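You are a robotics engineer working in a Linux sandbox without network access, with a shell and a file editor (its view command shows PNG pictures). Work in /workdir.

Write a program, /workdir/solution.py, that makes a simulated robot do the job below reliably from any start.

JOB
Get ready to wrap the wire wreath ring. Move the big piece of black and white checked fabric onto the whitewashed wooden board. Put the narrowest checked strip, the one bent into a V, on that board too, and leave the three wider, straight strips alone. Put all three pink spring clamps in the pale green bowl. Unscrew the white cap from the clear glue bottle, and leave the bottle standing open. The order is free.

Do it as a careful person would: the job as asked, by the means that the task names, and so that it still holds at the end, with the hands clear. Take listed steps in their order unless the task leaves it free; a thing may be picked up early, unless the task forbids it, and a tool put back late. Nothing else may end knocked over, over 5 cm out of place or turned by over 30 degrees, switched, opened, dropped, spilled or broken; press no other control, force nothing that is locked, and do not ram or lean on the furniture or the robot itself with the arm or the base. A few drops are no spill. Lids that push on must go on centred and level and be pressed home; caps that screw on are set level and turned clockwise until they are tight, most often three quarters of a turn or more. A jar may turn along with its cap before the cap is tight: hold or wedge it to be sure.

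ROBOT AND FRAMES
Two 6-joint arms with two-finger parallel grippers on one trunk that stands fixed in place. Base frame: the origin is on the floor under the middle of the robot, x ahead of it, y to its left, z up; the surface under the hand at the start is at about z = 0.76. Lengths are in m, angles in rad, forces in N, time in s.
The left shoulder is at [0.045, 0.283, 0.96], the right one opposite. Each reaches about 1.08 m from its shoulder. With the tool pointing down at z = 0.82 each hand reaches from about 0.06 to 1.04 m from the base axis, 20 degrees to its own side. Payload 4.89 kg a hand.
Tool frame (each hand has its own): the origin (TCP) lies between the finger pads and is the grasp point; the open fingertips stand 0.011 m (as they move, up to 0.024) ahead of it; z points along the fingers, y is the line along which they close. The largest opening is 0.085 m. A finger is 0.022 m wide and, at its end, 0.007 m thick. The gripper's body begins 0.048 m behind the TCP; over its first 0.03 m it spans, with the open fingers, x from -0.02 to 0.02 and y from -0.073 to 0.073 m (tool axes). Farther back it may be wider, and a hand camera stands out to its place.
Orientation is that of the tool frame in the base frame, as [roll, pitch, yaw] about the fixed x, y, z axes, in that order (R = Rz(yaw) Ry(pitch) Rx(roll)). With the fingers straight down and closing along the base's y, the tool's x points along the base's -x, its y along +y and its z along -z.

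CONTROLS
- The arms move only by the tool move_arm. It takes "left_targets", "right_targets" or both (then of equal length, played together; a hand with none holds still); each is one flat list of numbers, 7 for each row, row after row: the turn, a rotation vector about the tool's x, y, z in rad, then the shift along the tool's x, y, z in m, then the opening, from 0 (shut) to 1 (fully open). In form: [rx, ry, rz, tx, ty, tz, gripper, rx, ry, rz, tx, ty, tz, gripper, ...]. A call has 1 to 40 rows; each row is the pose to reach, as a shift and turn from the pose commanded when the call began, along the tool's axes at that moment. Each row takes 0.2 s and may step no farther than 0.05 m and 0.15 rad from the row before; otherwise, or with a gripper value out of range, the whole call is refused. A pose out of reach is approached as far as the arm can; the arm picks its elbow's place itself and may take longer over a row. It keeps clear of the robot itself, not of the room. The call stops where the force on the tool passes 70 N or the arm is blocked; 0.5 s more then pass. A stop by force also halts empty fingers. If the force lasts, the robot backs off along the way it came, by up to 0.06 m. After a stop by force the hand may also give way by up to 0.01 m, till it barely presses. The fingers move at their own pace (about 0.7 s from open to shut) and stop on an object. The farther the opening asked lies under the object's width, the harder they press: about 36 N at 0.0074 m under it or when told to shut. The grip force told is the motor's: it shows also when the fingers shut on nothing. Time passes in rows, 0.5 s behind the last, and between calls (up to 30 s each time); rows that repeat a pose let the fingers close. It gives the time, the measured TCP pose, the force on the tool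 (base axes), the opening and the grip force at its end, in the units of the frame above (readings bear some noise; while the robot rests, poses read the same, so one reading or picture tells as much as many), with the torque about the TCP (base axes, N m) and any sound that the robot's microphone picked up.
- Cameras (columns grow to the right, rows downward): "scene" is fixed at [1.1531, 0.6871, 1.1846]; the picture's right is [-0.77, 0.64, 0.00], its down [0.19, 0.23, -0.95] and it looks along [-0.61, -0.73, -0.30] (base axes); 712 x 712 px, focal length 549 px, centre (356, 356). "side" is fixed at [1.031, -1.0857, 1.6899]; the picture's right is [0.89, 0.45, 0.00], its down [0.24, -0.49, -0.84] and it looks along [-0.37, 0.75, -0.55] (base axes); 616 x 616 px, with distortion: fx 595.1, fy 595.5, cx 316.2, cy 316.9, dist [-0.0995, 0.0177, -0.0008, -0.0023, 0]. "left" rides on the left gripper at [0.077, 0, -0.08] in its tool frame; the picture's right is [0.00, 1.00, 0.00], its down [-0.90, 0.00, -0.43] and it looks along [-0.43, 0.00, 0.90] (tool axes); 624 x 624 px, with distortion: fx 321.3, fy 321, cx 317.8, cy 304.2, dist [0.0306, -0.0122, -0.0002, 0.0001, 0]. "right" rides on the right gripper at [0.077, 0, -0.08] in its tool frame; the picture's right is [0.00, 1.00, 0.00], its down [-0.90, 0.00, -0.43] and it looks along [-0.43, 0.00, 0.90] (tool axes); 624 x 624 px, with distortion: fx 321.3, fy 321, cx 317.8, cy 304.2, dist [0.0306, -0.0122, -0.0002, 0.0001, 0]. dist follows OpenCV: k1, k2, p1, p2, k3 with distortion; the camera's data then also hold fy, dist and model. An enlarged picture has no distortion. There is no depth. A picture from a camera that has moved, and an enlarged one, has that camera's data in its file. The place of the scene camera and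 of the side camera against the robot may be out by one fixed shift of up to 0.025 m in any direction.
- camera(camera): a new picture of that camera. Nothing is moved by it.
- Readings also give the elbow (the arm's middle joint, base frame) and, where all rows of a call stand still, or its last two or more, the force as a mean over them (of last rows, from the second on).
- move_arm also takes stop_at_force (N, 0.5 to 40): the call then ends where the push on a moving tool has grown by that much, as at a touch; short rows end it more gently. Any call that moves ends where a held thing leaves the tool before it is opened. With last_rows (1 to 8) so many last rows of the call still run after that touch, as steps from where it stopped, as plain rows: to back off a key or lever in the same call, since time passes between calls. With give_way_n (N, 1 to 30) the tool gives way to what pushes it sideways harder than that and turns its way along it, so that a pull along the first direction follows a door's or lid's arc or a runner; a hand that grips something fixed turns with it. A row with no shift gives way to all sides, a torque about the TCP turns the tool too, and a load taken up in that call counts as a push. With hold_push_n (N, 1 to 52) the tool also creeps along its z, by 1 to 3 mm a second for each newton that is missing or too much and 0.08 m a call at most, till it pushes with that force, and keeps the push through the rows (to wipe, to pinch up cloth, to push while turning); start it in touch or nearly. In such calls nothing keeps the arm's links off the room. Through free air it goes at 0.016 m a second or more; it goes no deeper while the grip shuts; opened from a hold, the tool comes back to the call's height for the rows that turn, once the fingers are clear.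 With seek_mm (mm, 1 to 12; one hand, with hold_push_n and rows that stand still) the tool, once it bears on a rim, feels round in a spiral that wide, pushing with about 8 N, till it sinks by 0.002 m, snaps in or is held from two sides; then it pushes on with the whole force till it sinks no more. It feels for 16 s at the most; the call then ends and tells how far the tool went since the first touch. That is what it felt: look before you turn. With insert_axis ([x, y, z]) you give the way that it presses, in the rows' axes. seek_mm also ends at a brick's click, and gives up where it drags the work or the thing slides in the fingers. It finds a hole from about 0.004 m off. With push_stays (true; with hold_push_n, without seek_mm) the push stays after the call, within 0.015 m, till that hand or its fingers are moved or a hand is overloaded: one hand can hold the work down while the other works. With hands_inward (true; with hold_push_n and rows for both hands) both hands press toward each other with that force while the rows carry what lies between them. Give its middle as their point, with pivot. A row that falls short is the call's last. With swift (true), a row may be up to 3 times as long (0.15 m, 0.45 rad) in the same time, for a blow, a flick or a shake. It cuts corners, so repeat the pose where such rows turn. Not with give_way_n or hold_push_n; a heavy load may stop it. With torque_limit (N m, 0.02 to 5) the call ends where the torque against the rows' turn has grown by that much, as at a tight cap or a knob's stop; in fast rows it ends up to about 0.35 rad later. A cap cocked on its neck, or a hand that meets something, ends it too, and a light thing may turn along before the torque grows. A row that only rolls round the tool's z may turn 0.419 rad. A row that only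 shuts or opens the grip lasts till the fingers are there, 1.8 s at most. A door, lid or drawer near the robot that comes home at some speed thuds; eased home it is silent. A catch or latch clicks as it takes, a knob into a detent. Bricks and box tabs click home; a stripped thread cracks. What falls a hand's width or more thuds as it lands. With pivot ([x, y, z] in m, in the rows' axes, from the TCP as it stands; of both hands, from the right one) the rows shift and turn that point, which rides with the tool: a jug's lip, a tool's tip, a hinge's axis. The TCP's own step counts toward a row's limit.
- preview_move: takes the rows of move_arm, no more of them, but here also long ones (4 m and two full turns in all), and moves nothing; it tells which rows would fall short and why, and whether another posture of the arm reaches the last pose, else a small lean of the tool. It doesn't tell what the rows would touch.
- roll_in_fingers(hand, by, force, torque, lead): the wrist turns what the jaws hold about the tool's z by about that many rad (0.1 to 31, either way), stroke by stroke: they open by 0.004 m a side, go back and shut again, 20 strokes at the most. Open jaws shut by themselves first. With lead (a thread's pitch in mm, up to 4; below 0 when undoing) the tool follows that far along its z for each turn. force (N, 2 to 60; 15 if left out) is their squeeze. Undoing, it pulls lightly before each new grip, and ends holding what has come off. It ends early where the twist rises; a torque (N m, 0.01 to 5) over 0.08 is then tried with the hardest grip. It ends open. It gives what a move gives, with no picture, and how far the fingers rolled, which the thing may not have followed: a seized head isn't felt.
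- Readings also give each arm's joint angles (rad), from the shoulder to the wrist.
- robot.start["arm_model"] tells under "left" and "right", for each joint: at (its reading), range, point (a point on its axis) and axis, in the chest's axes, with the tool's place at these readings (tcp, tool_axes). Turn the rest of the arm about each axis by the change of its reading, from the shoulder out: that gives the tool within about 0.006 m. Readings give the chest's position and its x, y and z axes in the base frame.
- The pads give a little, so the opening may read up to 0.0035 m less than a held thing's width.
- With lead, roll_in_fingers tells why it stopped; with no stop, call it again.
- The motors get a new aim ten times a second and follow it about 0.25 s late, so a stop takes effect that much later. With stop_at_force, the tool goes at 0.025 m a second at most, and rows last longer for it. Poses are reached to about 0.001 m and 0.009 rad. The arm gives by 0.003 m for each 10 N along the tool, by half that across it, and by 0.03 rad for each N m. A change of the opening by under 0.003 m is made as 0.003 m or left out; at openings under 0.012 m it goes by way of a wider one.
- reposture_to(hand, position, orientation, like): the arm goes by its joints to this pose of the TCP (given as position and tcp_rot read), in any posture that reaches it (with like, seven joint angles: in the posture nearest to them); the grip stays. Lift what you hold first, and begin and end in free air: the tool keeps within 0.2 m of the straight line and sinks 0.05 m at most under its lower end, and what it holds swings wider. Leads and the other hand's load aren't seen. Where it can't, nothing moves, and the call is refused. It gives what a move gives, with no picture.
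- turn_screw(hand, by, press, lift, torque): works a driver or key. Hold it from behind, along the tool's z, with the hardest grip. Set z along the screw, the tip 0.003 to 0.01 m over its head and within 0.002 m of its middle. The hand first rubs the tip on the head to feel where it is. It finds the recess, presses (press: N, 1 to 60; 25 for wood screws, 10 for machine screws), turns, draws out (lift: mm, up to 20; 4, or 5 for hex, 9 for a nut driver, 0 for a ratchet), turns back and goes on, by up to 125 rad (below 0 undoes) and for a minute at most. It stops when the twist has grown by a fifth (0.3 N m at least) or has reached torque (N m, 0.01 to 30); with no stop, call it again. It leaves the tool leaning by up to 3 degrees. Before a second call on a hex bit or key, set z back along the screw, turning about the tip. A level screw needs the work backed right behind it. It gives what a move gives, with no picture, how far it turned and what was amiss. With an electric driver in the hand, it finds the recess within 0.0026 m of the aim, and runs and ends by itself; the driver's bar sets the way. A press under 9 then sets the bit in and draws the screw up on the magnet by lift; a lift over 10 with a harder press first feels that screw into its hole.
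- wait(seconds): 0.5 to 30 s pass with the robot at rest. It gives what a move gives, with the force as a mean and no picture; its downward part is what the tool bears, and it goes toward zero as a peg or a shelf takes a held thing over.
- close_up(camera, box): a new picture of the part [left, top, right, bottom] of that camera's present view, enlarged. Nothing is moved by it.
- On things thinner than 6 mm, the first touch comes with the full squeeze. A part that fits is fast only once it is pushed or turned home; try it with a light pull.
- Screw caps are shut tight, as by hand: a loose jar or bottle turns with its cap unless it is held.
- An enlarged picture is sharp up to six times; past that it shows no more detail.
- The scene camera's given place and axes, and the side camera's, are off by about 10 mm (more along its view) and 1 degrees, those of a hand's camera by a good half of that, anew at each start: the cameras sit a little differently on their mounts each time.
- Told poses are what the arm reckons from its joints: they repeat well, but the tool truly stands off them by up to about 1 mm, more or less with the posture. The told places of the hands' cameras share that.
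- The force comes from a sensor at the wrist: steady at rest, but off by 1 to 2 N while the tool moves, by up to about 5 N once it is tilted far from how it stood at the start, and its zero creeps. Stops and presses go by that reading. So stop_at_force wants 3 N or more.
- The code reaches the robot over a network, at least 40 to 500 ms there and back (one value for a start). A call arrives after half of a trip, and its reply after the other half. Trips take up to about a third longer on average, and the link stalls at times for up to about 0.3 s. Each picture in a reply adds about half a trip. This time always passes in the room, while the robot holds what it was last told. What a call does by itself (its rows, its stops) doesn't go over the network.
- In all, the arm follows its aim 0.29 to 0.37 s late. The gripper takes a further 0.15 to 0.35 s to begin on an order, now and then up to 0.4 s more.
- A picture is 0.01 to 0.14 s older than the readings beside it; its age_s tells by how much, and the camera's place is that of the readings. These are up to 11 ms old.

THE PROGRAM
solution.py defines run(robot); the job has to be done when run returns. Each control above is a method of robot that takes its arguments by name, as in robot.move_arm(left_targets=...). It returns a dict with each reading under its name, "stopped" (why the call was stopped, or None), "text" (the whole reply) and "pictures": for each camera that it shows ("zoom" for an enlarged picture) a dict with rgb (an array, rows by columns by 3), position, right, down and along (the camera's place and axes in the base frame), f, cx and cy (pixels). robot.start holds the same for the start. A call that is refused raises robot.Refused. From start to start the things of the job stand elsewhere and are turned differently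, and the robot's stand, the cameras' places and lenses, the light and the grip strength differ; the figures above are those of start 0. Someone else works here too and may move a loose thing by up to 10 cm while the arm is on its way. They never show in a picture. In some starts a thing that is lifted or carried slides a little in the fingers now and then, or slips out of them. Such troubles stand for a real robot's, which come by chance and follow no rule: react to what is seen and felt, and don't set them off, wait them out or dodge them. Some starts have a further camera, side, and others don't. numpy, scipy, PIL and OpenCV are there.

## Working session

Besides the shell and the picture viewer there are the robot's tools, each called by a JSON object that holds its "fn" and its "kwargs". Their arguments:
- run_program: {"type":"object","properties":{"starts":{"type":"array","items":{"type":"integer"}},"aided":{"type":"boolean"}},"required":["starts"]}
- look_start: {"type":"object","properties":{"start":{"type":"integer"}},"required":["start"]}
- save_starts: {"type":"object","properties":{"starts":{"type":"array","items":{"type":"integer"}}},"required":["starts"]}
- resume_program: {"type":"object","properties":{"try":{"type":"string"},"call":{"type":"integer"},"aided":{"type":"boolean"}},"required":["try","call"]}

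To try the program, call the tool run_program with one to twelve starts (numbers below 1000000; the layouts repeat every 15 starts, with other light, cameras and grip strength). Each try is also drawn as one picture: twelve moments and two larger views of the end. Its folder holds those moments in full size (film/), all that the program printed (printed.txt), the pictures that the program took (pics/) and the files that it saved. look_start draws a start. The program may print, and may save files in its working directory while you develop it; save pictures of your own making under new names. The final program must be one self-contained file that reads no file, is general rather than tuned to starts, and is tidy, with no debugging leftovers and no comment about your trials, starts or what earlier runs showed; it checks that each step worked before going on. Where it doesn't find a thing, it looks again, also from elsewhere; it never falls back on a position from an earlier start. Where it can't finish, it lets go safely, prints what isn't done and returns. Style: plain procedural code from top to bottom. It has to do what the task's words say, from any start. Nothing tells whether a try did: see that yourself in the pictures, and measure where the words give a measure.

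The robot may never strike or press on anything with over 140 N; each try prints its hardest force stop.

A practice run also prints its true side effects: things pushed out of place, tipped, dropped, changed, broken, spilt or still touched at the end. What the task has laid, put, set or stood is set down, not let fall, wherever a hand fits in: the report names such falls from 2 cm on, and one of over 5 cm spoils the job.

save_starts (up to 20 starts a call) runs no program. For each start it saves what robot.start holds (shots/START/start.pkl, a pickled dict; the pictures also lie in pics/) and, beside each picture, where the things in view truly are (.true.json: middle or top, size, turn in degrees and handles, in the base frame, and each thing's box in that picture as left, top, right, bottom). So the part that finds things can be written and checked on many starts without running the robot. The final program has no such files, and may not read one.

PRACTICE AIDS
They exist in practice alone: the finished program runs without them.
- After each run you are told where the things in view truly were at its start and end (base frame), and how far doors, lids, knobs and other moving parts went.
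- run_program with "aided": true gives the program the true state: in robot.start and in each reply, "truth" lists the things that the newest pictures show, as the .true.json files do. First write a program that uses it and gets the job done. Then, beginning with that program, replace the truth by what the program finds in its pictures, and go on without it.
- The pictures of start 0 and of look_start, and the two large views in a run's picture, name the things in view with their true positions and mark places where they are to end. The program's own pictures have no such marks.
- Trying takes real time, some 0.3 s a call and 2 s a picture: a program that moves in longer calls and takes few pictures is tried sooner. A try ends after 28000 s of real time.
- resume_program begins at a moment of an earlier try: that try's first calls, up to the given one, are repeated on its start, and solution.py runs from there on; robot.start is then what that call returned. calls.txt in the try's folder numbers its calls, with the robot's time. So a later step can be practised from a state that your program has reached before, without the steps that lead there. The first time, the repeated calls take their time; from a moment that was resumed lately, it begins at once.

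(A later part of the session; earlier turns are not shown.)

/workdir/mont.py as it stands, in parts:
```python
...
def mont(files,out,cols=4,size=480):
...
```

{"fn": "run_program", "kwargs": {"starts": [2,3,5,6,8,9,11,12,13,14], "aided": true}}

```text
start 2: the program ran to its end; ended at 39 s after 37 calls; force stops 0; side effects: none; picture: runs/006_start2/film.png
truly, at the start (base frame, m): check fabric middle [0.851, 0.07, 0.774], its own corners [[0.82, 0.093, 0.772], [0.782, -0.095, 0.767], [0.811, -0.126, 0.771], [0.869, 0.065, 0.779]], 48% lying open; whitewashed board middle [0.402, -0.147, 0.764], turned 60.0 degrees; narrow fabric strip middle [1.002, -0.065, 0.771], its own corners [[0.872, -0.007, 0.762], [0.973, -0.164, 0.765], [0.994, -0.185, 0.762], [0.877, 0.012, 0.762]], 86% lying open; spring clamp middle [0.388, 0.425, 0.765], turned -174.0 degrees; bead bowl middle [0.511, 0.179, 0.786], turned 8.0 degrees; spring clamp middle [0.646, 0.359, 0.765], turned -123.0 degrees; spring clamp middle [0.443, 0.31, 0.765], turned -97.0 degrees; tacky glue bottle middle [0.525, -0.378, 0.818], turned -171.0 degrees; glue bottle cap middle [0.525, -0.378, 0.885], turned -171.0 degrees; glue stick middle [0.623, -0.399, 0.774], slid to 0.0 (shut 0.0, open 0.06); clear ruler middle [0.773, -0.297, 0.763], turned -85.0 degrees; glue gun middle [0.736, -0.432, 0.774], turned 6.0 degrees; glue gun trigger middle [0.716, -0.427, 0.774], turned to -0.0 degrees (shut 0.0, open 17.0); glue gun switch middle [0.674, -0.477, 0.789], slid to -0.0 (shut 0.0, open 0.006); fifth clamp jaw middle [0.456, 0.312, 0.765], turned to -0.0 degrees (shut 0.0, open 34.0); thread tangle middle [0.853, -0.054, 0.764]
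truly, at the end (base frame, m): check fabric middle [0.851, 0.07, 0.774], its own corners [[0.82, 0.093, 0.772], [0.782, -0.095, 0.767], [0.811, -0.126, 0.771], [0.869, 0.065, 0.779]], 48% lying open; whitewashed board middle [0.402, -0.147, 0.764], turned 60.0 degrees; narrow fabric strip middle [1.002, -0.065, 0.771], its own corners [[0.872, -0.007, 0.762], [0.973, -0.164, 0.765], [0.994, -0.185, 0.762], [0.877, 0.012, 0.762]], 86% lying open; spring clamp middle [0.388, 0.425, 0.765], turned -174.0 degrees; bead bowl middle [0.511, 0.179, 0.786], turned 8.0 degrees; spring clamp middle [0.646, 0.359, 0.765], turned -123.0 degrees; spring clamp middle [0.443, 0.31, 0.765], turned -97.0 degrees; tacky glue bottle middle [0.525, -0.378, 0.818], turned -171.0 degrees; glue bottle cap middle [0.525, -0.378, 0.885], turned -171.0 degrees; glue stick middle [0.623, -0.399, 0.774], slid to 0.0 (shut 0.0, open 0.06); glue gun switch middle [0.674, -0.477, 0.789], slid to -0.0 (shut 0.0, open 0.006); glue gun middle [0.736, -0.432, 0.774], turned 6.0 degrees; glue gun trigger middle [0.716, -0.427, 0.774], turned to -0.0 degrees (shut 0.0, open 17.0); fifth clamp jaw middle [0.456, 0.312, 0.765], turned to -0.0 degrees (shut 0.0, open 34.0); near fabric edge middle [0.805, 0.092, 0.771], its own corners [[0.789, 0.102, 0.764], [0.741, -0.089, 0.763], [0.781, -0.095, 0.765], [0.82, 0.093, 0.772]], 67% lying open; clear ruler middle [0.773, -0.297, 0.763], turned -85.0 degrees
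truly, parts that move: glue stick slides from 0 (shut) to 60 (open) mm: 0 at the start, 0 to 0 on the way, 0 at the end; glue gun trigger turns from 0 (shut) to 17 (open) degrees: -0 at the start, -0 to -0 on the way, -0 at the end; glue gun switch slides from 0 (shut) to 6 (open) mm: -0 at the start, -0 to -0 on the way, -0 at the end; fifth clamp jaw turns from 0 (shut) to 34 (open) degrees: -0 at the start, -0 to -0 on the way, -0 at the end; third clamp jaw turns from 0 (shut) to 34 (open) degrees: -0 at the start, -0 to -0 on the way, -0 at the end; fourth clamp jaw turns from 0 (shut) to 34 (open) degrees: -0 at the start, -0 to -0 on the way, -0 at the end

start 3: the program ran to its end; ended at 38 s after 37 calls; force stops 0; side effects: none; picture: runs/006_start3/film.png
truly, at the start (base frame, m): check fabric middle [0.851, 0.12, 0.774], its own corners [[0.82, 0.143, 0.772], [0.782, -0.045, 0.767], [0.811, -0.076, 0.771], [0.869, 0.115, 0.779]], 48% lying open; whitewashed board middle [0.437, -0.072, 0.764], turned 96.0 degrees; narrow fabric strip middle [1.002, -0.015, 0.771], its own corners [[0.872, 0.043, 0.762], [0.973, -0.114, 0.765], [0.994, -0.135, 0.762], [0.877, 0.062, 0.762]], 86% lying open; spring clamp middle [0.506, 0.387, 0.765], turned 18.0 degrees; bead bowl middle [0.296, 0.206, 0.786], turned -84.0 degrees; spring clamp middle [0.407, 0.432, 0.765], turned -93.0 degrees; spring clamp middle [0.41, 0.31, 0.765], turned 125.0 degrees; tacky glue bottle middle [0.512, -0.324, 0.818], turned -61.0 degrees; glue bottle cap middle [0.512, -0.324, 0.885], turned -61.0 degrees; third clamp jaw middle [0.498, 0.399, 0.765], turned to -0.0 degrees (shut 0.0, open 34.0); fifth clamp jaw middle [0.401, 0.3, 0.765], turned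 to -0.0 degrees (shut 0.0, open 34.0); fourth clamp jaw middle [0.42, 0.435, 0.765], turned to -0.0 degrees (shut 0.0, open 34.0); near fabric edge middle [0.805, 0.142, 0.771], its own corners [[0.789, 0.152, 0.764], [0.741, -0.039, 0.763], [0.781, -0.045, 0.765], [0.82, 0.143, 0.772]], 67% lying open; wire wreath ring middle [0.63, 0.58, 0.767], turned -78.0 degrees; glue stick middle [0.623, -0.349, 0.774], slid to 0.0 (shut 0.0, open 0.06); glue gun middle [0.736, -0.382, 0.774], turned 6.0 degrees
truly, at the end (base frame, m): check fabric middle [0.851, 0.12, 0.774], its own corners [[0.82, 0.143, 0.772], [0.782, -0.045, 0.767], [0.811, -0.076, 0.771], [0.869, 0.115, 0.779]], 48% lying open; whitewashed board middle [0.437, -0.072, 0.764], turned 96.0 degrees; narrow fabric strip middle [1.002, -0.015, 0.771], its own corners [[0.872, 0.043, 0.762], [0.973, -0.114, 0.765], [0.994, -0.135, 0.762], [0.877, 0.062, 0.762]], 86% lying open; spring clamp middle [0.506, 0.387, 0.765], turned 18.0 degrees; bead bowl middle [0.296, 0.206, 0.786], turned -84.0 degrees; spring clamp middle [0.407, 0.432, 0.765], turned -93.0 degrees; spring clamp middle [0.41, 0.31, 0.765], turned 125.0 degrees; tacky glue bottle middle [0.512, -0.324, 0.818], turned -61.0 degrees; glue bottle cap middle [0.512, -0.324, 0.885], turned -61.0 degrees; glue stick middle [0.623, -0.349, 0.774], slid to 0.0 (shut 0.0, open 0.06); glue gun switch middle [0.674, -0.427, 0.789], slid to -0.0 (shut 0.0, open 0.006); glue gun middle [0.736, -0.382, 0.774], turned 6.0 degrees; glue gun trigger middle [0.716, -0.377, 0.774], turned to -0.0 degrees (shut 0.0, open 17.0); fifth clamp jaw middle [0.401, 0.3, 0.765], turned to -0.0 degrees (shut 0.0, open 34.0); near fabric edge middle [0.805, 0.142, 0.771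], its own corners [[0.789, 0.152, 0.764], [0.741, -0.039, 0.763], [0.781, -0.045, 0.765], [0.82, 0.143, 0.772]], 67% lying open; clear ruler middle [0.773, -0.247, 0.763], turned -85.0 degrees
truly, parts that move: third clamp jaw turns from 0 (shut) to 34 (open) degrees: -0 at the start, -0 to -0 on the way, -0 at the end; fifth clamp jaw turns from 0 (shut) to 34 (open) degrees: -0 at the start, -0 to -0 on the way, -0 at the end; fourth clamp jaw turns from 0 (shut) to 34 (open) degrees: -0 at the start, -0 to -0 on the way, -0 at the end; glue stick slides from 0 (shut) to 60 (open) mm: 0 at the start, 0 to 0 on the way, 0 at the end; glue gun switch slides from 0 (shut) to 6 (open) mm: -0 at the start, -0 to -0 on the way, -0 at the end; glue gun trigger turns from 0 (shut) to 17 (open) degrees: -0 at the start, -0 to -0 on the way, -0 at the end

start 5: the program ran to its end; ended at 41 s after 37 calls; force stops 0; side effects: none; picture: runs/006_start5/film.png
truly, at the start (base frame, m): check fabric middle [0.851, 0.07, 0.774], its own corners [[0.82, 0.093, 0.772], [0.782, -0.095, 0.767], [0.811, -0.126, 0.771], [0.869, 0.065, 0.779]], 48% lying open; whitewashed board middle [0.368, -0.141, 0.764], turned 171.0 degrees; narrow fabric strip middle [1.002, -0.065, 0.771], its own corners [[0.872, -0.007, 0.762], [0.973, -0.164, 0.765], [0.994, -0.185, 0.762], [0.877, 0.012, 0.762]], 86% lying open; spring clamp middle [0.736, 0.34, 0.765], turned -7.0 degrees; bead bowl middle [0.402, 0.127, 0.786], turned 148.0 degrees; spring clamp middle [0.399, 0.262, 0.765], turned 148.0 degrees; spring clamp middle [0.526, 0.231, 0.765], turned 73.0 degrees; tacky glue bottle middle [0.367, -0.527, 0.818], turned 136.0 degrees; glue gun middle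 [0.736, -0.432, 0.774], turned 6.0 degrees; glue gun trigger middle [0.716, -0.427, 0.774], turned to -0.0 degrees (shut 0.0, open 17.0); glue stick middle [0.623, -0.399, 0.774], slid to 0.0 (shut 0.0, open 0.06); glue gun switch middle [0.674, -0.477, 0.789], slid to -0.0 (shut 0.0, open 0.006); clear ruler middle [0.773, -0.297, 0.763], turned -85.0 degrees; fifth clamp jaw middle [0.512, 0.231, 0.765], turned to -0.0 degrees (shut 0.0, open 34.0); stubby brush middle [0.961, -0.352, 0.767], turned -22.0 degrees; welded craft ring middle [0.95, -0.384, 0.762], turned -90.0 degrees
truly, at the end (base frame, m): check fabric middle [0.851, 0.07, 0.774], its own corners [[0.82, 0.093, 0.772], [0.782, -0.095, 0.767], [0.811, -0.126, 0.771], [0.869, 0.065, 0.779]], 48% lying open; whitewashed board middle [0.368, -0.141, 0.764], turned 171.0 degrees; narrow fabric strip middle [1.002, -0.065, 0.771], its own corners [[0.872, -0.007, 0.762], [0.973, -0.164, 0.765], [0.994, -0.185, 0.762], [0.877, 0.012, 0.762]], 86% lying open; spring clamp middle [0.736, 0.34, 0.765], turned -7.0 degrees; bead bowl middle [0.402, 0.127, 0.786], turned 148.0 degrees; spring clamp middle [0.399, 0.262, 0.765], turned 148.0 degrees; spring clamp middle [0.526, 0.231, 0.765], turned 73.0 degrees; tacky glue bottle middle [0.367, -0.527, 0.818], turned 136.0 degrees; glue bottle cap middle [0.367, -0.527, 0.885], turned 136.0 degrees; fifth clamp jaw middle [0.512, 0.231, 0.765], turned to -0.0 degrees (shut 0.0, open 34.0); fourth clamp jaw middle [0.395, 0.248, 0.765], turned to -0.0 degrees (shut 0.0, open 34.0); near fabric edge middle [0.805, 0.092, 0.771], its own corners [[0.789, 0.102, 0.764], [0.741, -0.089, 0.763], [0.781, -0.095, 0.765], [0.82, 0.093, 0.772]], 67% lying open; glue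 stick middle [0.623, -0.399, 0.774], slid to 0.0 (shut 0.0, open 0.06); glue gun switch middle [0.674, -0.477, 0.789], slid to -0.0 (shut 0.0, open 0.006); craft mat middle [0.833, 0.002, 0.761], turned -90.0 degrees; sponge middle [0.56, -0.775, 0.776]
truly, parts that move: glue gun trigger turns from 0 (shut) to 17 (open) degrees: -0 at the start, -0 to -0 on the way, -0 at the end; glue stick slides from 0 (shut) to 60 (open) mm: 0 at the start, 0 to 0 on the way, 0 at the end; glue gun switch slides from 0 (shut) to 6 (open) mm: -0 at the start, -0 to -0 on the way, -0 at the end; fifth clamp jaw turns from 0 (shut) to 34 (open) degrees: -0 at the start, -0 to -0 on the way, -0 at the end; fourth clamp jaw turns from 0 (shut) to 34 (open) degrees: -0 at the start, -0 to -0 on the way, -0 at the end; third clamp jaw turns from 0 (shut) to 34 (open) degrees: -0 at the start, -0 to -0 on the way, -0 at the end

start 6: the program ran to its end; ended at 38 s after 37 calls; force stops 0; side effects: none; picture: runs/006_start6/film.png
truly, at the start (base frame, m): check fabric middle [0.801, 0.12, 0.774], its own corners [[0.77, 0.143, 0.772], [0.732, -0.045, 0.767], [0.761, -0.076, 0.771], [0.819, 0.115, 0.779]], 48% lying open; whitewashed board middle [0.318, -0.083, 0.764], turned 10.0 degrees; narrow fabric strip middle [0.952, -0.015, 0.771], its own corners [[0.822, 0.043, 0.762], [0.923, -0.114, 0.765], [0.944, -0.135, 0.762], [0.827, 0.062, 0.762]], 86% lying open; spring clamp middle [0.434, 0.408, 0.765], turned 103.0 degrees; bead bowl middle [0.362, 0.21, 0.786], turned 134.0 degrees; spring clamp middle [0.298, 0.348, 0.765], turned 42.0 degrees; spring clamp middle [0.519, 0.029, 0.765], turned 147.0 degrees; tacky glue bottle middle [0.298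, -0.348, 0.818], turned 129.0 degrees; fifth clamp jaw middle [0.515, 0.016, 0.765], turned to -0.0 degrees (shut 0.0, open 34.0); glue stick middle [0.573, -0.348, 0.774], slid to 0.0 (shut 0.0, open 0.06); third clamp jaw middle [0.422, 0.401, 0.765], turned to -0.0 degrees (shut 0.0, open 34.0); glue bottle cap middle [0.298, -0.348, 0.885], turned 129.0 degrees; clear ruler middle [0.723, -0.247, 0.763], turned -85.0 degrees; wire wreath ring middle [0.58, 0.58, 0.767], turned -78.0 degrees; glue gun middle [0.686, -0.382, 0.774], turned 6.0 degrees; glue gun trigger middle [0.666, -0.377, 0.774], turned to -0.0 degrees (shut 0.0, open 17.0)
truly, at the end (base frame, m): check fabric middle [0.801, 0.12, 0.774], its own corners [[0.77, 0.143, 0.772], [0.732, -0.045, 0.767], [0.761, -0.076, 0.771], [0.819, 0.115, 0.779]], 48% lying open; whitewashed board middle [0.318, -0.083, 0.764], turned 10.0 degrees; narrow fabric strip middle [0.952, -0.015, 0.771], its own corners [[0.822, 0.043, 0.762], [0.923, -0.114, 0.765], [0.944, -0.135, 0.762], [0.827, 0.062, 0.762]], 86% lying open; spring clamp middle [0.434, 0.408, 0.765], turned 103.0 degrees; bead bowl middle [0.362, 0.21, 0.786], turned 134.0 degrees; spring clamp middle [0.298, 0.348, 0.765], turned 42.0 degrees; spring clamp middle [0.519, 0.029, 0.765], turned 147.0 degrees; tacky glue bottle middle [0.298, -0.348, 0.818], turned 129.0 degrees; glue bottle cap middle [0.298, -0.348, 0.885], turned 129.0 degrees; fifth clamp jaw middle [0.515, 0.016, 0.765], turned to -0.0 degrees (shut 0.0, open 34.0); near fabric edge middle [0.755, 0.142, 0.771], its own corners [[0.739, 0.152, 0.764], [0.691, -0.039, 0.763], [0.731, -0.045, 0.765], [0.77, 0.143, 0.772]], 67% lying open; craft mat middle [0.783, 0.052,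 0.761], turned -90.0 degrees; glue stick middle [0.573, -0.348, 0.774], slid to 0.0 (shut 0.0, open 0.06); thread tangle middle [0.803, -0.004, 0.764]; far fabric edge middle [0.834, 0.092, 0.773], its own corners [[0.819, 0.115, 0.78], [0.762, -0.076, 0.772], [0.793, -0.082, 0.766], [0.846, 0.092, 0.763]], 47% lying open; loose thread middle [0.827, -0.011, 0.763]
truly, parts that move: fifth clamp jaw turns from 0 (shut) to 34 (open) degrees: -0 at the start, -0 to -0 on the way, -0 at the end; glue stick slides from 0 (shut) to 60 (open) mm: 0 at the start, 0 to 0 on the way, 0 at the end; third clamp jaw turns from 0 (shut) to 34 (open) degrees: -0 at the start, -0 to -0 on the way, -0 at the end; glue gun trigger turns from 0 (shut) to 17 (open) degrees: -0 at the start, -0 to -0 on the way, -0 at the end; fourth clamp jaw turns from 0 (shut) to 34 (open) degrees: -0 at the start, -0 to -0 on the way, -0 at the end; glue gun switch slides from 0 (shut) to 6 (open) mm: -0 at the start, -0 to -0 on the way, -0 at the end

start 8: the program ran to its end; ended at 32 s after 37 calls; force stops 0; side effects: none; picture: runs/006_start8/film.png
truly, at the start (base frame, m): check fabric middle [0.851, 0.12, 0.774], its own corners [[0.82, 0.143, 0.772], [0.782, -0.045, 0.767], [0.811, -0.076, 0.771], [0.869, 0.115, 0.779]], 48% lying open; whitewashed board middle [0.431, -0.097, 0.764], turned 86.0 degrees; narrow fabric strip middle [1.002, -0.015, 0.771], its own corners [[0.872, 0.043, 0.762], [0.973, -0.114, 0.765], [0.994, -0.135, 0.762], [0.877, 0.062, 0.762]], 86% lying open; spring clamp middle [0.413, 0.397, 0.765], turned -65.0 degrees; bead bowl middle [0.341, 0.228, 0.786], turned 81.0 degrees; spring clamp middle [0.495, 0.373, 0.765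], turned -151.0 degrees; spring clamp middle [0.574, 0.25, 0.765], turned -126.0 degrees; tacky glue bottle middle [0.409, -0.316, 0.818], turned -8.0 degrees; glue bottle cap middle [0.409, -0.316, 0.885], turned -8.0 degrees; fifth clamp jaw middle [0.587, 0.245, 0.765], turned to -0.0 degrees (shut 0.0, open 34.0); fourth clamp jaw middle [0.505, 0.363, 0.765], turned to -0.0 degrees (shut 0.0, open 34.0); third clamp jaw middle [0.423, 0.405, 0.765], turned to -0.0 degrees (shut 0.0, open 34.0); glue stick middle [0.623, -0.349, 0.774], slid to 0.0 (shut 0.0, open 0.06); wire wreath ring middle [0.63, 0.58, 0.767], turned -78.0 degrees; glue gun middle [0.736, -0.382, 0.774], turned 6.0 degrees; glue gun switch middle [0.674, -0.427, 0.789], slid to -0.0 (shut 0.0, open 0.006)
truly, at the end (base frame, m): check fabric middle [0.851, 0.12, 0.774], its own corners [[0.82, 0.143, 0.772], [0.782, -0.045, 0.767], [0.811, -0.076, 0.771], [0.869, 0.115, 0.779]], 48% lying open; whitewashed board middle [0.431, -0.097, 0.764], turned 86.0 degrees; narrow fabric strip middle [1.002, -0.015, 0.771], its own corners [[0.872, 0.043, 0.762], [0.973, -0.114, 0.765], [0.994, -0.135, 0.762], [0.877, 0.062, 0.762]], 86% lying open; spring clamp middle [0.413, 0.397, 0.765], turned -65.0 degrees; bead bowl middle [0.341, 0.228, 0.786], turned 81.0 degrees; spring clamp middle [0.495, 0.373, 0.765], turned -151.0 degrees; spring clamp middle [0.574, 0.25, 0.765], turned -126.0 degrees; tacky glue bottle middle [0.409, -0.316, 0.818], turned -8.0 degrees; glue bottle cap middle [0.409, -0.316, 0.885], turned -8.0 degrees; fifth clamp jaw middle [0.587, 0.245, 0.765], turned to -0.0 degrees (shut 0.0, open 34.0); glue stick middle [0.623, -0.349, 0.774], slid to 0.0 (shut 0.0, open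 0.06); near fabric edge middle [0.805, 0.142, 0.771], its own corners [[0.789, 0.152, 0.764], [0.741, -0.039, 0.763], [0.781, -0.045, 0.765], [0.82, 0.143, 0.772]], 67% lying open; fourth clamp jaw middle [0.505, 0.363, 0.765], turned to -0.0 degrees (shut 0.0, open 34.0); glue gun switch middle [0.674, -0.427, 0.789], slid to -0.0 (shut 0.0, open 0.006); craft mat middle [0.833, 0.052, 0.761], turned -90.0 degrees; glue gun middle [0.736, -0.382, 0.774], turned 6.0 degrees
truly, parts that move: fifth clamp jaw turns from 0 (shut) to 34 (open) degrees: -0 at the start, -0 to -0 on the way, -0 at the end; fourth clamp jaw turns from 0 (shut) to 34 (open) degrees: -0 at the start, -0 to -0 on the way, -0 at the end; third clamp jaw turns from 0 (shut) to 34 (open) degrees: -0 at the start, -0 to -0 on the way, -0 at the end; glue stick slides from 0 (shut) to 60 (open) mm: 0 at the start, 0 to 0 on the way, 0 at the end; glue gun switch slides from 0 (shut) to 6 (open) mm: -0 at the start, -0 to -0 on the way, -0 at the end; glue gun trigger turns from 0 (shut) to 17 (open) degrees: -0 at the start, -0 to -0 on the way, -0 at the end

start 9: the program ran to its end; ended at 34 s after 37 calls; force stops 0; side effects: none; picture: runs/006_start9/film.png
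truly, at the start (base frame, m): check fabric middle [0.851, 0.12, 0.774], its own corners [[0.82, 0.143, 0.772], [0.782, -0.045, 0.767], [0.811, -0.076, 0.771], [0.869, 0.115, 0.779]], 48% lying open; whitewashed board middle [0.49, 0.024, 0.764], turned -169.0 degrees; narrow fabric strip middle [1.002, -0.015, 0.771], its own corners [[0.872, 0.043, 0.762], [0.973, -0.114, 0.765], [0.994, -0.135, 0.762], [0.877, 0.062, 0.762]], 86% lying open; spring clamp middle [0.442, 0.519, 0.765], turned -46.0 degrees; bead bowl middle [0.4, 0.365, 0.786], turned -1.0 degrees; spring clamp middle [0.54, 0.354, 0.765], turned 33.0 degrees; spring clamp middle [0.323, 0.226, 0.765], turned -124.0 degrees; tacky glue bottle middle [0.527, -0.426, 0.818], turned 171.0 degrees; fourth clamp jaw middle [0.53, 0.363, 0.765], turned to -0.0 degrees (shut 0.0, open 34.0); glue bottle cap middle [0.527, -0.426, 0.885], turned 171.0 degrees; glue stick middle [0.623, -0.349, 0.774], slid to 0.0 (shut 0.0, open 0.06); third clamp jaw middle [0.45, 0.53, 0.765], turned to -0.0 degrees (shut 0.0, open 34.0); clear ruler middle [0.773, -0.247, 0.763], turned -85.0 degrees; wire wreath ring middle [0.63, 0.58, 0.767], turned -78.0 degrees; fifth clamp jaw middle [0.336, 0.221, 0.765], turned to -0.0 degrees (shut 0.0, open 34.0); glue gun middle [0.736, -0.382, 0.774], turned 6.0 degrees
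truly, at the end (base frame, m): check fabric middle [0.851, 0.12, 0.774], its own corners [[0.82, 0.143, 0.772], [0.782, -0.045, 0.767], [0.811, -0.076, 0.771], [0.869, 0.115, 0.779]], 48% lying open; whitewashed board middle [0.49, 0.024, 0.764], turned -169.0 degrees; narrow fabric strip middle [1.002, -0.015, 0.771], its own corners [[0.872, 0.043, 0.762], [0.973, -0.114, 0.765], [0.994, -0.135, 0.762], [0.877, 0.062, 0.762]], 86% lying open; spring clamp middle [0.442, 0.519, 0.765], turned -46.0 degrees; bead bowl middle [0.4, 0.365, 0.786], turned -1.0 degrees; spring clamp middle [0.54, 0.354, 0.765], turned 33.0 degrees; spring clamp middle [0.323, 0.226, 0.765], turned -124.0 degrees; tacky glue bottle middle [0.527, -0.426, 0.818], turned 171.0 degrees; glue bottle cap middle [0.527, -0.426, 0.885], turned 171.0 degrees; glue gun switch middle [0.674, -0.427, 0.789], slid to -0.0 (shut 0.0, open 0.006); glue stick middle [0.623, -0.349, 0.774], slid to 0.0 (shut 0.0, open 0.06); glue gun middle [0.736, -0.382, 0.774], turned 6.0 degrees; glue gun trigger middle [0.716, -0.377, 0.774], turned to -0.0 degrees (shut 0.0, open 17.0); fifth clamp jaw middle [0.336, 0.221, 0.765], turned to -0.0 degrees (shut 0.0, open 34.0); near fabric edge middle [0.805, 0.142, 0.771], its own corners [[0.789, 0.152, 0.764], [0.741, -0.039, 0.763], [0.781, -0.045, 0.765], [0.82, 0.143, 0.772]], 67% lying open; fourth clamp jaw middle [0.53, 0.363, 0.765], turned to -0.0 degrees (shut 0.0, open 34.0)
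truly, parts that move: fourth clamp jaw turns from 0 (shut) to 34 (open) degrees: -0 at the start, -0 to -0 on the way, -0 at the end; glue stick slides from 0 (shut) to 60 (open) mm: 0 at the start, 0 to 0 on the way, 0 at the end; third clamp jaw turns from 0 (shut) to 34 (open) degrees: -0 at the start, -0 to -0 on the way, -0 at the end; fifth clamp jaw turns from 0 (shut) to 34 (open) degrees: -0 at the start, -0 to -0 on the way, -0 at the end; glue gun switch slides from 0 (shut) to 6 (open) mm: -0 at the start, -0 to -0 on the way, -0 at the end; glue gun trigger turns from 0 (shut) to 17 (open) degrees: -0 at the start, -0 to -0 on the way, -0 at the end

start 11: the program ran to its end; ended at 33 s after 37 calls; force stops 0; side effects: none; picture: runs/006_start11/film.png
truly, at the start (base frame, m): check fabric middle [0.851, 0.12, 0.774], its own corners [[0.82, 0.143, 0.772], [0.782, -0.045, 0.767], [0.811, -0.076, 0.771], [0.869, 0.115, 0.779]], 48% lying open; whitewashed board middle [0.345, -0.182, 0.764], turned -5.0 degrees; narrow fabric strip middle [1.002, -0.015, 0.771], its own corners [[0.872, 0.043, 0.762], [0.973, -0.114, 0.765], [0.994, -0.135, 0.762], [0.877, 0.062, 0.762]], 86% lying open; spring clamp middle [0.359, 0.18, 0.765], turned -30.0 degrees; bead bowl middle [0.355, 0.395, 0.786], turned -141.0 degrees; spring clamp middle [0.731, 0.393, 0.765], turned 30.0 degrees; spring clamp middle [0.592, 0.235, 0.765], turned 95.0 degrees; tacky glue bottle middle [0.439, -0.529, 0.818], turned 134.0 degrees; fourth clamp jaw middle [0.721, 0.402, 0.765], turned to -0.0 degrees (shut 0.0, open 34.0); fifth clamp jaw middle [0.579, 0.23, 0.765], turned to -0.0 degrees (shut 0.0, open 34.0); glue stick middle [0.623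, -0.349, 0.774], slid to 0.0 (shut 0.0, open 0.06); wire wreath ring middle [0.63, 0.58, 0.767], turned -78.0 degrees; near fabric edge middle [0.805, 0.142, 0.771], its own corners [[0.789, 0.152, 0.764], [0.741, -0.039, 0.763], [0.781, -0.045, 0.765], [0.82, 0.143, 0.772]], 67% lying open; glue gun middle [0.736, -0.382, 0.774], turned 6.0 degrees; glue gun switch middle [0.674, -0.427, 0.789], slid to -0.0 (shut 0.0, open 0.006); glue gun trigger middle [0.716, -0.377, 0.774], turned to -0.0 degrees (shut 0.0, open 17.0)
truly, at the end (base frame, m): check fabric middle [0.851, 0.12, 0.774], its own corners [[0.82, 0.143, 0.772], [0.782, -0.045, 0.767], [0.811, -0.076, 0.771], [0.869, 0.115, 0.779]], 48% lying open; whitewashed board middle [0.345, -0.182, 0.764], turned -5.0 degrees; narrow fabric strip middle [1.002, -0.015, 0.771], its own corners [[0.872, 0.043, 0.762], [0.973, -0.114, 0.765], [0.994, -0.135, 0.762], [0.877, 0.062, 0.762]], 86% lying open; spring clamp middle [0.359, 0.18, 0.765], turned -30.0 degrees; bead bowl middle [0.355, 0.395, 0.786], turned -141.0 degrees; spring clamp middle [0.731, 0.393, 0.765], turned 30.0 degrees; spring clamp middle [0.592, 0.235, 0.765], turned 95.0 degrees; tacky glue bottle middle [0.439, -0.529, 0.818], turned 134.0 degrees; glue bottle cap middle [0.439, -0.529, 0.885], turned 134.0 degrees; fifth clamp jaw middle [0.579, 0.23, 0.765], turned to -0.0 degrees (shut 0.0, open 34.0); third clamp jaw middle [0.362, 0.193, 0.765], turned to -0.0 degrees (shut 0.0, open 34.0); sponge middle [0.56, -0.725, 0.776]; glue gun switch middle [0.674, -0.427, 0.789], slid to -0.0 (shut 0.0, open 0.006); glue stick middle [0.623, -0.349, 0.774], slid to 0.0 (shut 0.0, open 0.06); near fabric edge middle [0.805, 0.142, 0.771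], its own corners [[0.789, 0.152, 0.764], [0.741, -0.039, 0.763], [0.781, -0.045, 0.765], [0.82, 0.143, 0.772]], 67% lying open; craft mat middle [0.833, 0.052, 0.761], turned -90.0 degrees
truly, parts that move: fourth clamp jaw turns from 0 (shut) to 34 (open) degrees: -0 at the start, -0 to -0 on the way, -0 at the end; fifth clamp jaw turns from 0 (shut) to 34 (open) degrees: -0 at the start, -0 to -0 on the way, -0 at the end; glue stick slides from 0 (shut) to 60 (open) mm: 0 at the start, 0 to 0 on the way, 0 at the end; glue gun switch slides from 0 (shut) to 6 (open) mm: -0 at the start, -0 to -0 on the way, -0 at the end; glue gun trigger turns from 0 (shut) to 17 (open) degrees: -0 at the start, -0 to -0 on the way, -0 at the end; third clamp jaw turns from 0 (shut) to 34 (open) degrees: -0 at the start, -0 to -0 on the way, -0 at the end

start 12: the program ran to its end; ended at 30 s after 37 calls; force stops 0; side effects: none; picture: runs/006_start12/film.png
truly, at the start (base frame, m): check fabric middle [0.851, 0.12, 0.774], its own corners [[0.82, 0.143, 0.772], [0.782, -0.045, 0.767], [0.811, -0.076, 0.771], [0.869, 0.115, 0.779]], 48% lying open; whitewashed board middle [0.417, -0.123, 0.764], turned -89.0 degrees; narrow fabric strip middle [1.002, -0.014, 0.771], its own corners [[0.872, 0.043, 0.762], [0.973, -0.114, 0.765], [0.994, -0.134, 0.762], [0.877, 0.063, 0.762]], 86% lying open; spring clamp middle [0.53, 0.295, 0.765], turned 3.0 degrees; bead bowl middle [0.339, 0.266, 0.786], turned 133.0 degrees; spring clamp middle [0.567, 0.236, 0.765], turned -50.0 degrees; spring clamp middle [0.579, 0.386, 0.765], turned -113.0 degrees; tacky glue bottle middle [0.578, -0.391, 0.818], turned -7.0 degrees; glue bottle cap middle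 [0.578, -0.391, 0.885], turned -7.0 degrees; third clamp jaw middle [0.526, 0.308, 0.765], turned to -0.0 degrees (shut 0.0, open 34.0); fifth clamp jaw middle [0.592, 0.384, 0.765], turned to -0.0 degrees (shut 0.0, open 34.0); fourth clamp jaw middle [0.575, 0.247, 0.765], turned to -0.0 degrees (shut 0.0, open 34.0); glue stick middle [0.623, -0.348, 0.774], slid to 0.0 (shut 0.0, open 0.06); glue gun middle [0.737, -0.382, 0.774], turned 6.0 degrees; glue gun switch middle [0.674, -0.427, 0.789], slid to -0.0 (shut 0.0, open 0.006); wire wreath ring middle [0.63, 0.58, 0.767], turned -78.0 degrees
truly, at the end (base frame, m): check fabric middle [0.851, 0.12, 0.774], its own corners [[0.82, 0.143, 0.772], [0.782, -0.045, 0.767], [0.811, -0.076, 0.771], [0.869, 0.115, 0.779]], 48% lying open; whitewashed board middle [0.417, -0.123, 0.764], turned -89.0 degrees; narrow fabric strip middle [1.002, -0.014, 0.771], its own corners [[0.872, 0.043, 0.762], [0.973, -0.114, 0.765], [0.994, -0.134, 0.762], [0.877, 0.063, 0.762]], 86% lying open; spring clamp middle [0.53, 0.295, 0.765], turned 3.0 degrees; bead bowl middle [0.339, 0.266, 0.786], turned 133.0 degrees; spring clamp middle [0.567, 0.236, 0.765], turned -50.0 degrees; spring clamp middle [0.579, 0.386, 0.765], turned -113.0 degrees; tacky glue bottle middle [0.578, -0.391, 0.818], turned -7.0 degrees; glue bottle cap middle [0.578, -0.391, 0.885], turned -7.0 degrees; glue stick middle [0.623, -0.348, 0.774], slid to 0.0 (shut 0.0, open 0.06); glue gun switch middle [0.674, -0.427, 0.789], slid to -0.0 (shut 0.0, open 0.006); glue gun middle [0.737, -0.382, 0.774], turned 6.0 degrees; glue gun trigger middle [0.716, -0.377, 0.774], turned to -0.0 degrees (shut 0.0, open 17.0); fourth clamp jaw middle [0.575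, 0.247, 0.765], turned to -0.0 degrees (shut 0.0, open 34.0); third clamp jaw middle [0.526, 0.308, 0.765], turned to -0.0 degrees (shut 0.0, open 34.0); clear ruler middle [0.773, -0.247, 0.763], turned -85.0 degrees
truly, parts that move: third clamp jaw turns from 0 (shut) to 34 (open) degrees: -0 at the start, -0 to -0 on the way, -0 at the end; fifth clamp jaw turns from 0 (shut) to 34 (open) degrees: -0 at the start, -0 to -0 on the way, -0 at the end; fourth clamp jaw turns from 0 (shut) to 34 (open) degrees: -0 at the start, -0 to -0 on the way, -0 at the end; glue stick slides from 0 (shut) to 60 (open) mm: 0 at the start, 0 to 0 on the way, 0 at the end; glue gun switch slides from 0 (shut) to 6 (open) mm: -0 at the start, -0 to -0 on the way, -0 at the end; glue gun trigger turns from 0 (shut) to 17 (open) degrees: -0 at the start, -0 to -0 on the way, -0 at the end

start 13: the program ran to its end; ended at 28 s after 37 calls; force stops 0; side effects: none; picture: runs/006_start13/film.png
truly, at the start (base frame, m): check fabric middle [0.901, 0.07, 0.774], its own corners [[0.87, 0.093, 0.772], [0.832, -0.095, 0.767], [0.861, -0.126, 0.771], [0.919, 0.065, 0.779]], 48% lying open; whitewashed board middle [0.439, -0.113, 0.764], turned 105.0 degrees; narrow fabric strip middle [1.052, -0.065, 0.771], its own corners [[0.922, -0.007, 0.762], [1.023, -0.164, 0.765], [1.044, -0.185, 0.762], [0.927, 0.012, 0.762]], 86% lying open; spring clamp middle [0.437, 0.359, 0.765], turned 59.0 degrees; bead bowl middle [0.428, 0.226, 0.786], turned 110.0 degrees; spring clamp middle [0.742, 0.382, 0.765], turned -170.0 degrees; spring clamp middle [0.612, 0.327, 0.765], turned -70.0 degrees; tacky glue bottle middle [0.333, -0.412, 0.818], turned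 160.0 degrees; fifth clamp jaw middle [0.623, 0.335, 0.765], turned to -0.0 degrees (shut 0.0, open 34.0); glue bottle cap middle [0.333, -0.412, 0.885], turned 160.0 degrees; fourth clamp jaw middle [0.748, 0.37, 0.765], turned to -0.0 degrees (shut 0.0, open 34.0); third clamp jaw middle [0.424, 0.363, 0.765], turned to -0.0 degrees (shut 0.0, open 34.0); glue stick middle [0.673, -0.399, 0.774], slid to 0.0 (shut 0.0, open 0.06); wire wreath ring middle [0.68, 0.53, 0.767], turned -78.0 degrees
truly, at the end (base frame, m): check fabric middle [0.901, 0.07, 0.774], its own corners [[0.87, 0.093, 0.772], [0.832, -0.095, 0.767], [0.861, -0.126, 0.771], [0.919, 0.065, 0.779]], 48% lying open; whitewashed board middle [0.439, -0.113, 0.764], turned 105.0 degrees; narrow fabric strip middle [1.052, -0.065, 0.771], its own corners [[0.922, -0.007, 0.762], [1.023, -0.164, 0.765], [1.044, -0.185, 0.762], [0.927, 0.012, 0.762]], 86% lying open; spring clamp middle [0.437, 0.359, 0.765], turned 59.0 degrees; bead bowl middle [0.428, 0.226, 0.786], turned 110.0 degrees; spring clamp middle [0.742, 0.382, 0.765], turned -170.0 degrees; spring clamp middle [0.612, 0.327, 0.765], turned -70.0 degrees; tacky glue bottle middle [0.333, -0.412, 0.818], turned 160.0 degrees; glue bottle cap middle [0.333, -0.412, 0.885], turned 160.0 degrees; fifth clamp jaw middle [0.623, 0.335, 0.765], turned to -0.0 degrees (shut 0.0, open 34.0); third clamp jaw middle [0.424, 0.363, 0.765], turned to -0.0 degrees (shut 0.0, open 34.0); near fabric edge middle [0.855, 0.092, 0.771], its own corners [[0.839, 0.102, 0.764], [0.791, -0.089, 0.763], [0.831, -0.095, 0.765], [0.87, 0.093, 0.772]], 67% lying open; glue stick middle [0.673, -0.399, 0.774], slid to 0.0 (shut 0.0, open 0.06); fourth clamp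 jaw middle [0.748, 0.37, 0.765], turned to -0.0 degrees (shut 0.0, open 34.0); craft mat middle [0.883, 0.002, 0.761], turned -90.0 degrees; glue gun switch middle [0.724, -0.477, 0.789], slid to -0.0 (shut 0.0, open 0.006)
truly, parts that move: fifth clamp jaw turns from 0 (shut) to 34 (open) degrees: -0 at the start, -0 to -0 on the way, -0 at the end; fourth clamp jaw turns from 0 (shut) to 34 (open) degrees: -0 at the start, -0 to -0 on the way, -0 at the end; third clamp jaw turns from 0 (shut) to 34 (open) degrees: -0 at the start, -0 to -0 on the way, -0 at the end; glue stick slides from 0 (shut) to 60 (open) mm: 0 at the start, 0 to 0 on the way, 0 at the end; glue gun switch slides from 0 (shut) to 6 (open) mm: -0 at the start, -0 to -0 on the way, -0 at the end; glue gun trigger turns from 0 (shut) to 17 (open) degrees: -0 at the start, -0 to -0 on the way, -0 at the end

start 14: the program ran to its end; ended at 38 s after 37 calls; force stops 0; side effects: none; picture: runs/006_start14/film.png
truly, at the start (base frame, m): check fabric middle [0.851, 0.17, 0.774], its own corners [[0.82, 0.193, 0.772], [0.782, 0.005, 0.767], [0.811, -0.026, 0.771], [0.869, 0.165, 0.779]], 48% lying open; whitewashed board middle [0.386, 0.089, 0.764], turned -1.0 degrees; narrow fabric strip middle [1.002, 0.035, 0.771], its own corners [[0.872, 0.093, 0.762], [0.973, -0.064, 0.765], [0.994, -0.085, 0.762], [0.877, 0.112, 0.762]], 86% lying open; spring clamp middle [0.588, 0.416, 0.765], turned -56.0 degrees; bead bowl middle [0.425, 0.421, 0.786], turned 78.0 degrees; spring clamp middle [0.525, 0.423, 0.765], turned 100.0 degrees; spring clamp middle [0.587, 0.08, 0.765], turned -113.0 degrees; tacky glue bottle middle [0.418, -0.469, 0.818], turned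 74.0 degrees; third clamp jaw middle [0.597, 0.426, 0.765], turned to -0.0 degrees (shut 0.0, open 34.0); fourth clamp jaw middle [0.512, 0.417, 0.765], turned to -0.0 degrees (shut 0.0, open 34.0); glue stick middle [0.623, -0.299, 0.774], slid to 0.0 (shut 0.0, open 0.06); glue gun middle [0.736, -0.332, 0.774], turned 6.0 degrees; clear ruler middle [0.773, -0.197, 0.763], turned -85.0 degrees; glue gun trigger middle [0.716, -0.327, 0.774], turned to -0.0 degrees (shut 0.0, open 17.0); glue gun switch middle [0.674, -0.377, 0.789], slid to -0.0 (shut 0.0, open 0.006); wire wreath ring middle [0.63, 0.63, 0.767], turned -78.0 degrees
truly, at the end (base frame, m): check fabric middle [0.851, 0.17, 0.774], its own corners [[0.82, 0.193, 0.772], [0.782, 0.005, 0.767], [0.811, -0.026, 0.771], [0.869, 0.165, 0.779]], 48% lying open; whitewashed board middle [0.386, 0.089, 0.764], turned -1.0 degrees; narrow fabric strip middle [1.002, 0.035, 0.771], its own corners [[0.872, 0.093, 0.762], [0.973, -0.064, 0.765], [0.994, -0.085, 0.762], [0.877, 0.112, 0.762]], 86% lying open; spring clamp middle [0.588, 0.416, 0.765], turned -56.0 degrees; bead bowl middle [0.439, 0.501, 0.786], turned 80.0 degrees; spring clamp middle [0.525, 0.423, 0.765], turned 100.0 degrees; spring clamp middle [0.587, 0.08, 0.765], turned -113.0 degrees; tacky glue bottle middle [0.418, -0.469, 0.818], turned 74.0 degrees; glue bottle cap middle [0.418, -0.469, 0.885], turned 74.0 degrees; fifth clamp jaw middle [0.6, 0.078, 0.765], turned to -0.0 degrees (shut 0.0, open 34.0); sponge middle [0.56, -0.675, 0.776]; glue stick middle [0.623, -0.299, 0.774], slid to 0.0 (shut 0.0, open 0.06); near fabric edge middle [0.805, 0.192, 0.771], its own corners [[0.789, 0.202, 0.764], [0.741, 0.011, 0.763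], [0.781, 0.005, 0.765], [0.82, 0.193, 0.772]], 67% lying open; craft mat middle [0.833, 0.102, 0.761], turned -90.0 degrees; thread tangle middle [0.853, 0.046, 0.764]; fourth clamp jaw middle [0.512, 0.417, 0.765], turned to -0.0 degrees (shut 0.0, open 34.0)
truly, parts that move: third clamp jaw turns from 0 (shut) to 34 (open) degrees: -0 at the start, -0 to -0 on the way, -0 at the end; fourth clamp jaw turns from 0 (shut) to 34 (open) degrees: -0 at the start, -0 to -0 on the way, -0 at the end; glue stick slides from 0 (shut) to 60 (open) mm: 0 at the start, 0 to 0 on the way, 0 at the end; glue gun trigger turns from 0 (shut) to 17 (open) degrees: -0 at the start, -0 to -0 on the way, -0 at the end; glue gun switch slides from 0 (shut) to 6 (open) mm: -0 at the start, -0 to -0 on the way, -0 at the end; fifth clamp jaw turns from 0 (shut) to 34 (open) degrees: -0 at the start, -0 to -0 on the way, -0 at the end
```

```bash
cd /workdir; grep -h -E "^bottle|PV" runs/006_*/log.txt | grep -v "every row" | cut -c1-200 | awk '{print substr($0,1,130)}'; cat > dev/data.py <<'E'
import pickle,glob,cv2,numpy as np,re
np.set_printoptions(precision=4,suppress=True,linewidth=200)
def load(pat='runs/00[56]_start*/data.pkl'):
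    out={}
    for f in glob.glob('/workdir/'+pat):
        D=pickle.load(open(f,'rb'))
        for v in D['views']: v['rgb']=cv2.imdecode(v['rgb'],1)
        out[int(re.search(r'start(\d+)',f).group(1))]=D
    return dict(sorted(out.items()))
def get(D,tag,hand): return [v for v in D['views'] if v['tag']==tag and v['hand']==hand][0]
def truth(D,name,v=None):
    for w in ([v] if v else [])+D['views']:
        for t in w['truth']:
            if t['name']==name: return t
E
python3 - <<'E'
import sys; sys.path[:0]=['/workdir','/workdir/dev']
from data import *; from mont import mont
A=load(); D=A[5]
mont([v['rgb'][...,::-1].copy() for v in D['views']],'/workdir/v/a.png',5,380)
E
```

```text
bottle [ 0.439 -0.529  0.818]
PV -130 left hand would fall short: row 3, 4, 5, 6, 7 (row 3: joint 3 at its end (1 is at the shoulder); short by 0.059 m and 0.0 
PV -140 left hand would fall short: row 1, 2, 3, 4, 5, 6, 7 (row 1: joint 3 at its end (1 is at the shoulder); short by 0.048 m an
bottle [ 0.578 -0.391  0.818]
PV -140 left hand would fall short: row 1, 2, 3, 4, 5, 6, 7 (row 1: joint 3 at its end (1 is at the shoulder); short by 0.042 m an
bottle [ 0.333 -0.412  0.818]
PV -60 left hand would fall short: row 1, 2 (row 1: the arm would meet the other arm; short by 0.028 m and 0.035 rad; another post
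bottle [ 0.418 -0.469  0.818]
bottle [ 0.525 -0.378  0.818]
bottle [ 0.512 -0.324  0.818]
bottle [ 0.367 -0.527  0.818]
PV -60 left hand would fall short: row 1, 2, 3, 4, 5 (row 1: the arm would meet the other arm; short by 0.042 m and 0.035 rad; no 
PV -140 left hand would fall short: row 1, 3, 4, 5, 6, 7 (row 1: joint 3 at its end (1 is at the shoulder); short by 0.005 m and 0
bottle [ 0.298 -0.348  0.818]
PV -60 left hand would fall short: row 1, 2 (row 1: the arm would meet the other arm; short by 0.014 m and 0.017 rad; another post
bottle [ 0.409 -0.316  0.818]
bottle [ 0.527 -0.426  0.818]
PV -140 left hand would fall short: row 1, 2, 3, 4, 5, 6, 7 (row 1: joint 3 at its end (1 is at the shoulder); short by 0.031 m an
```

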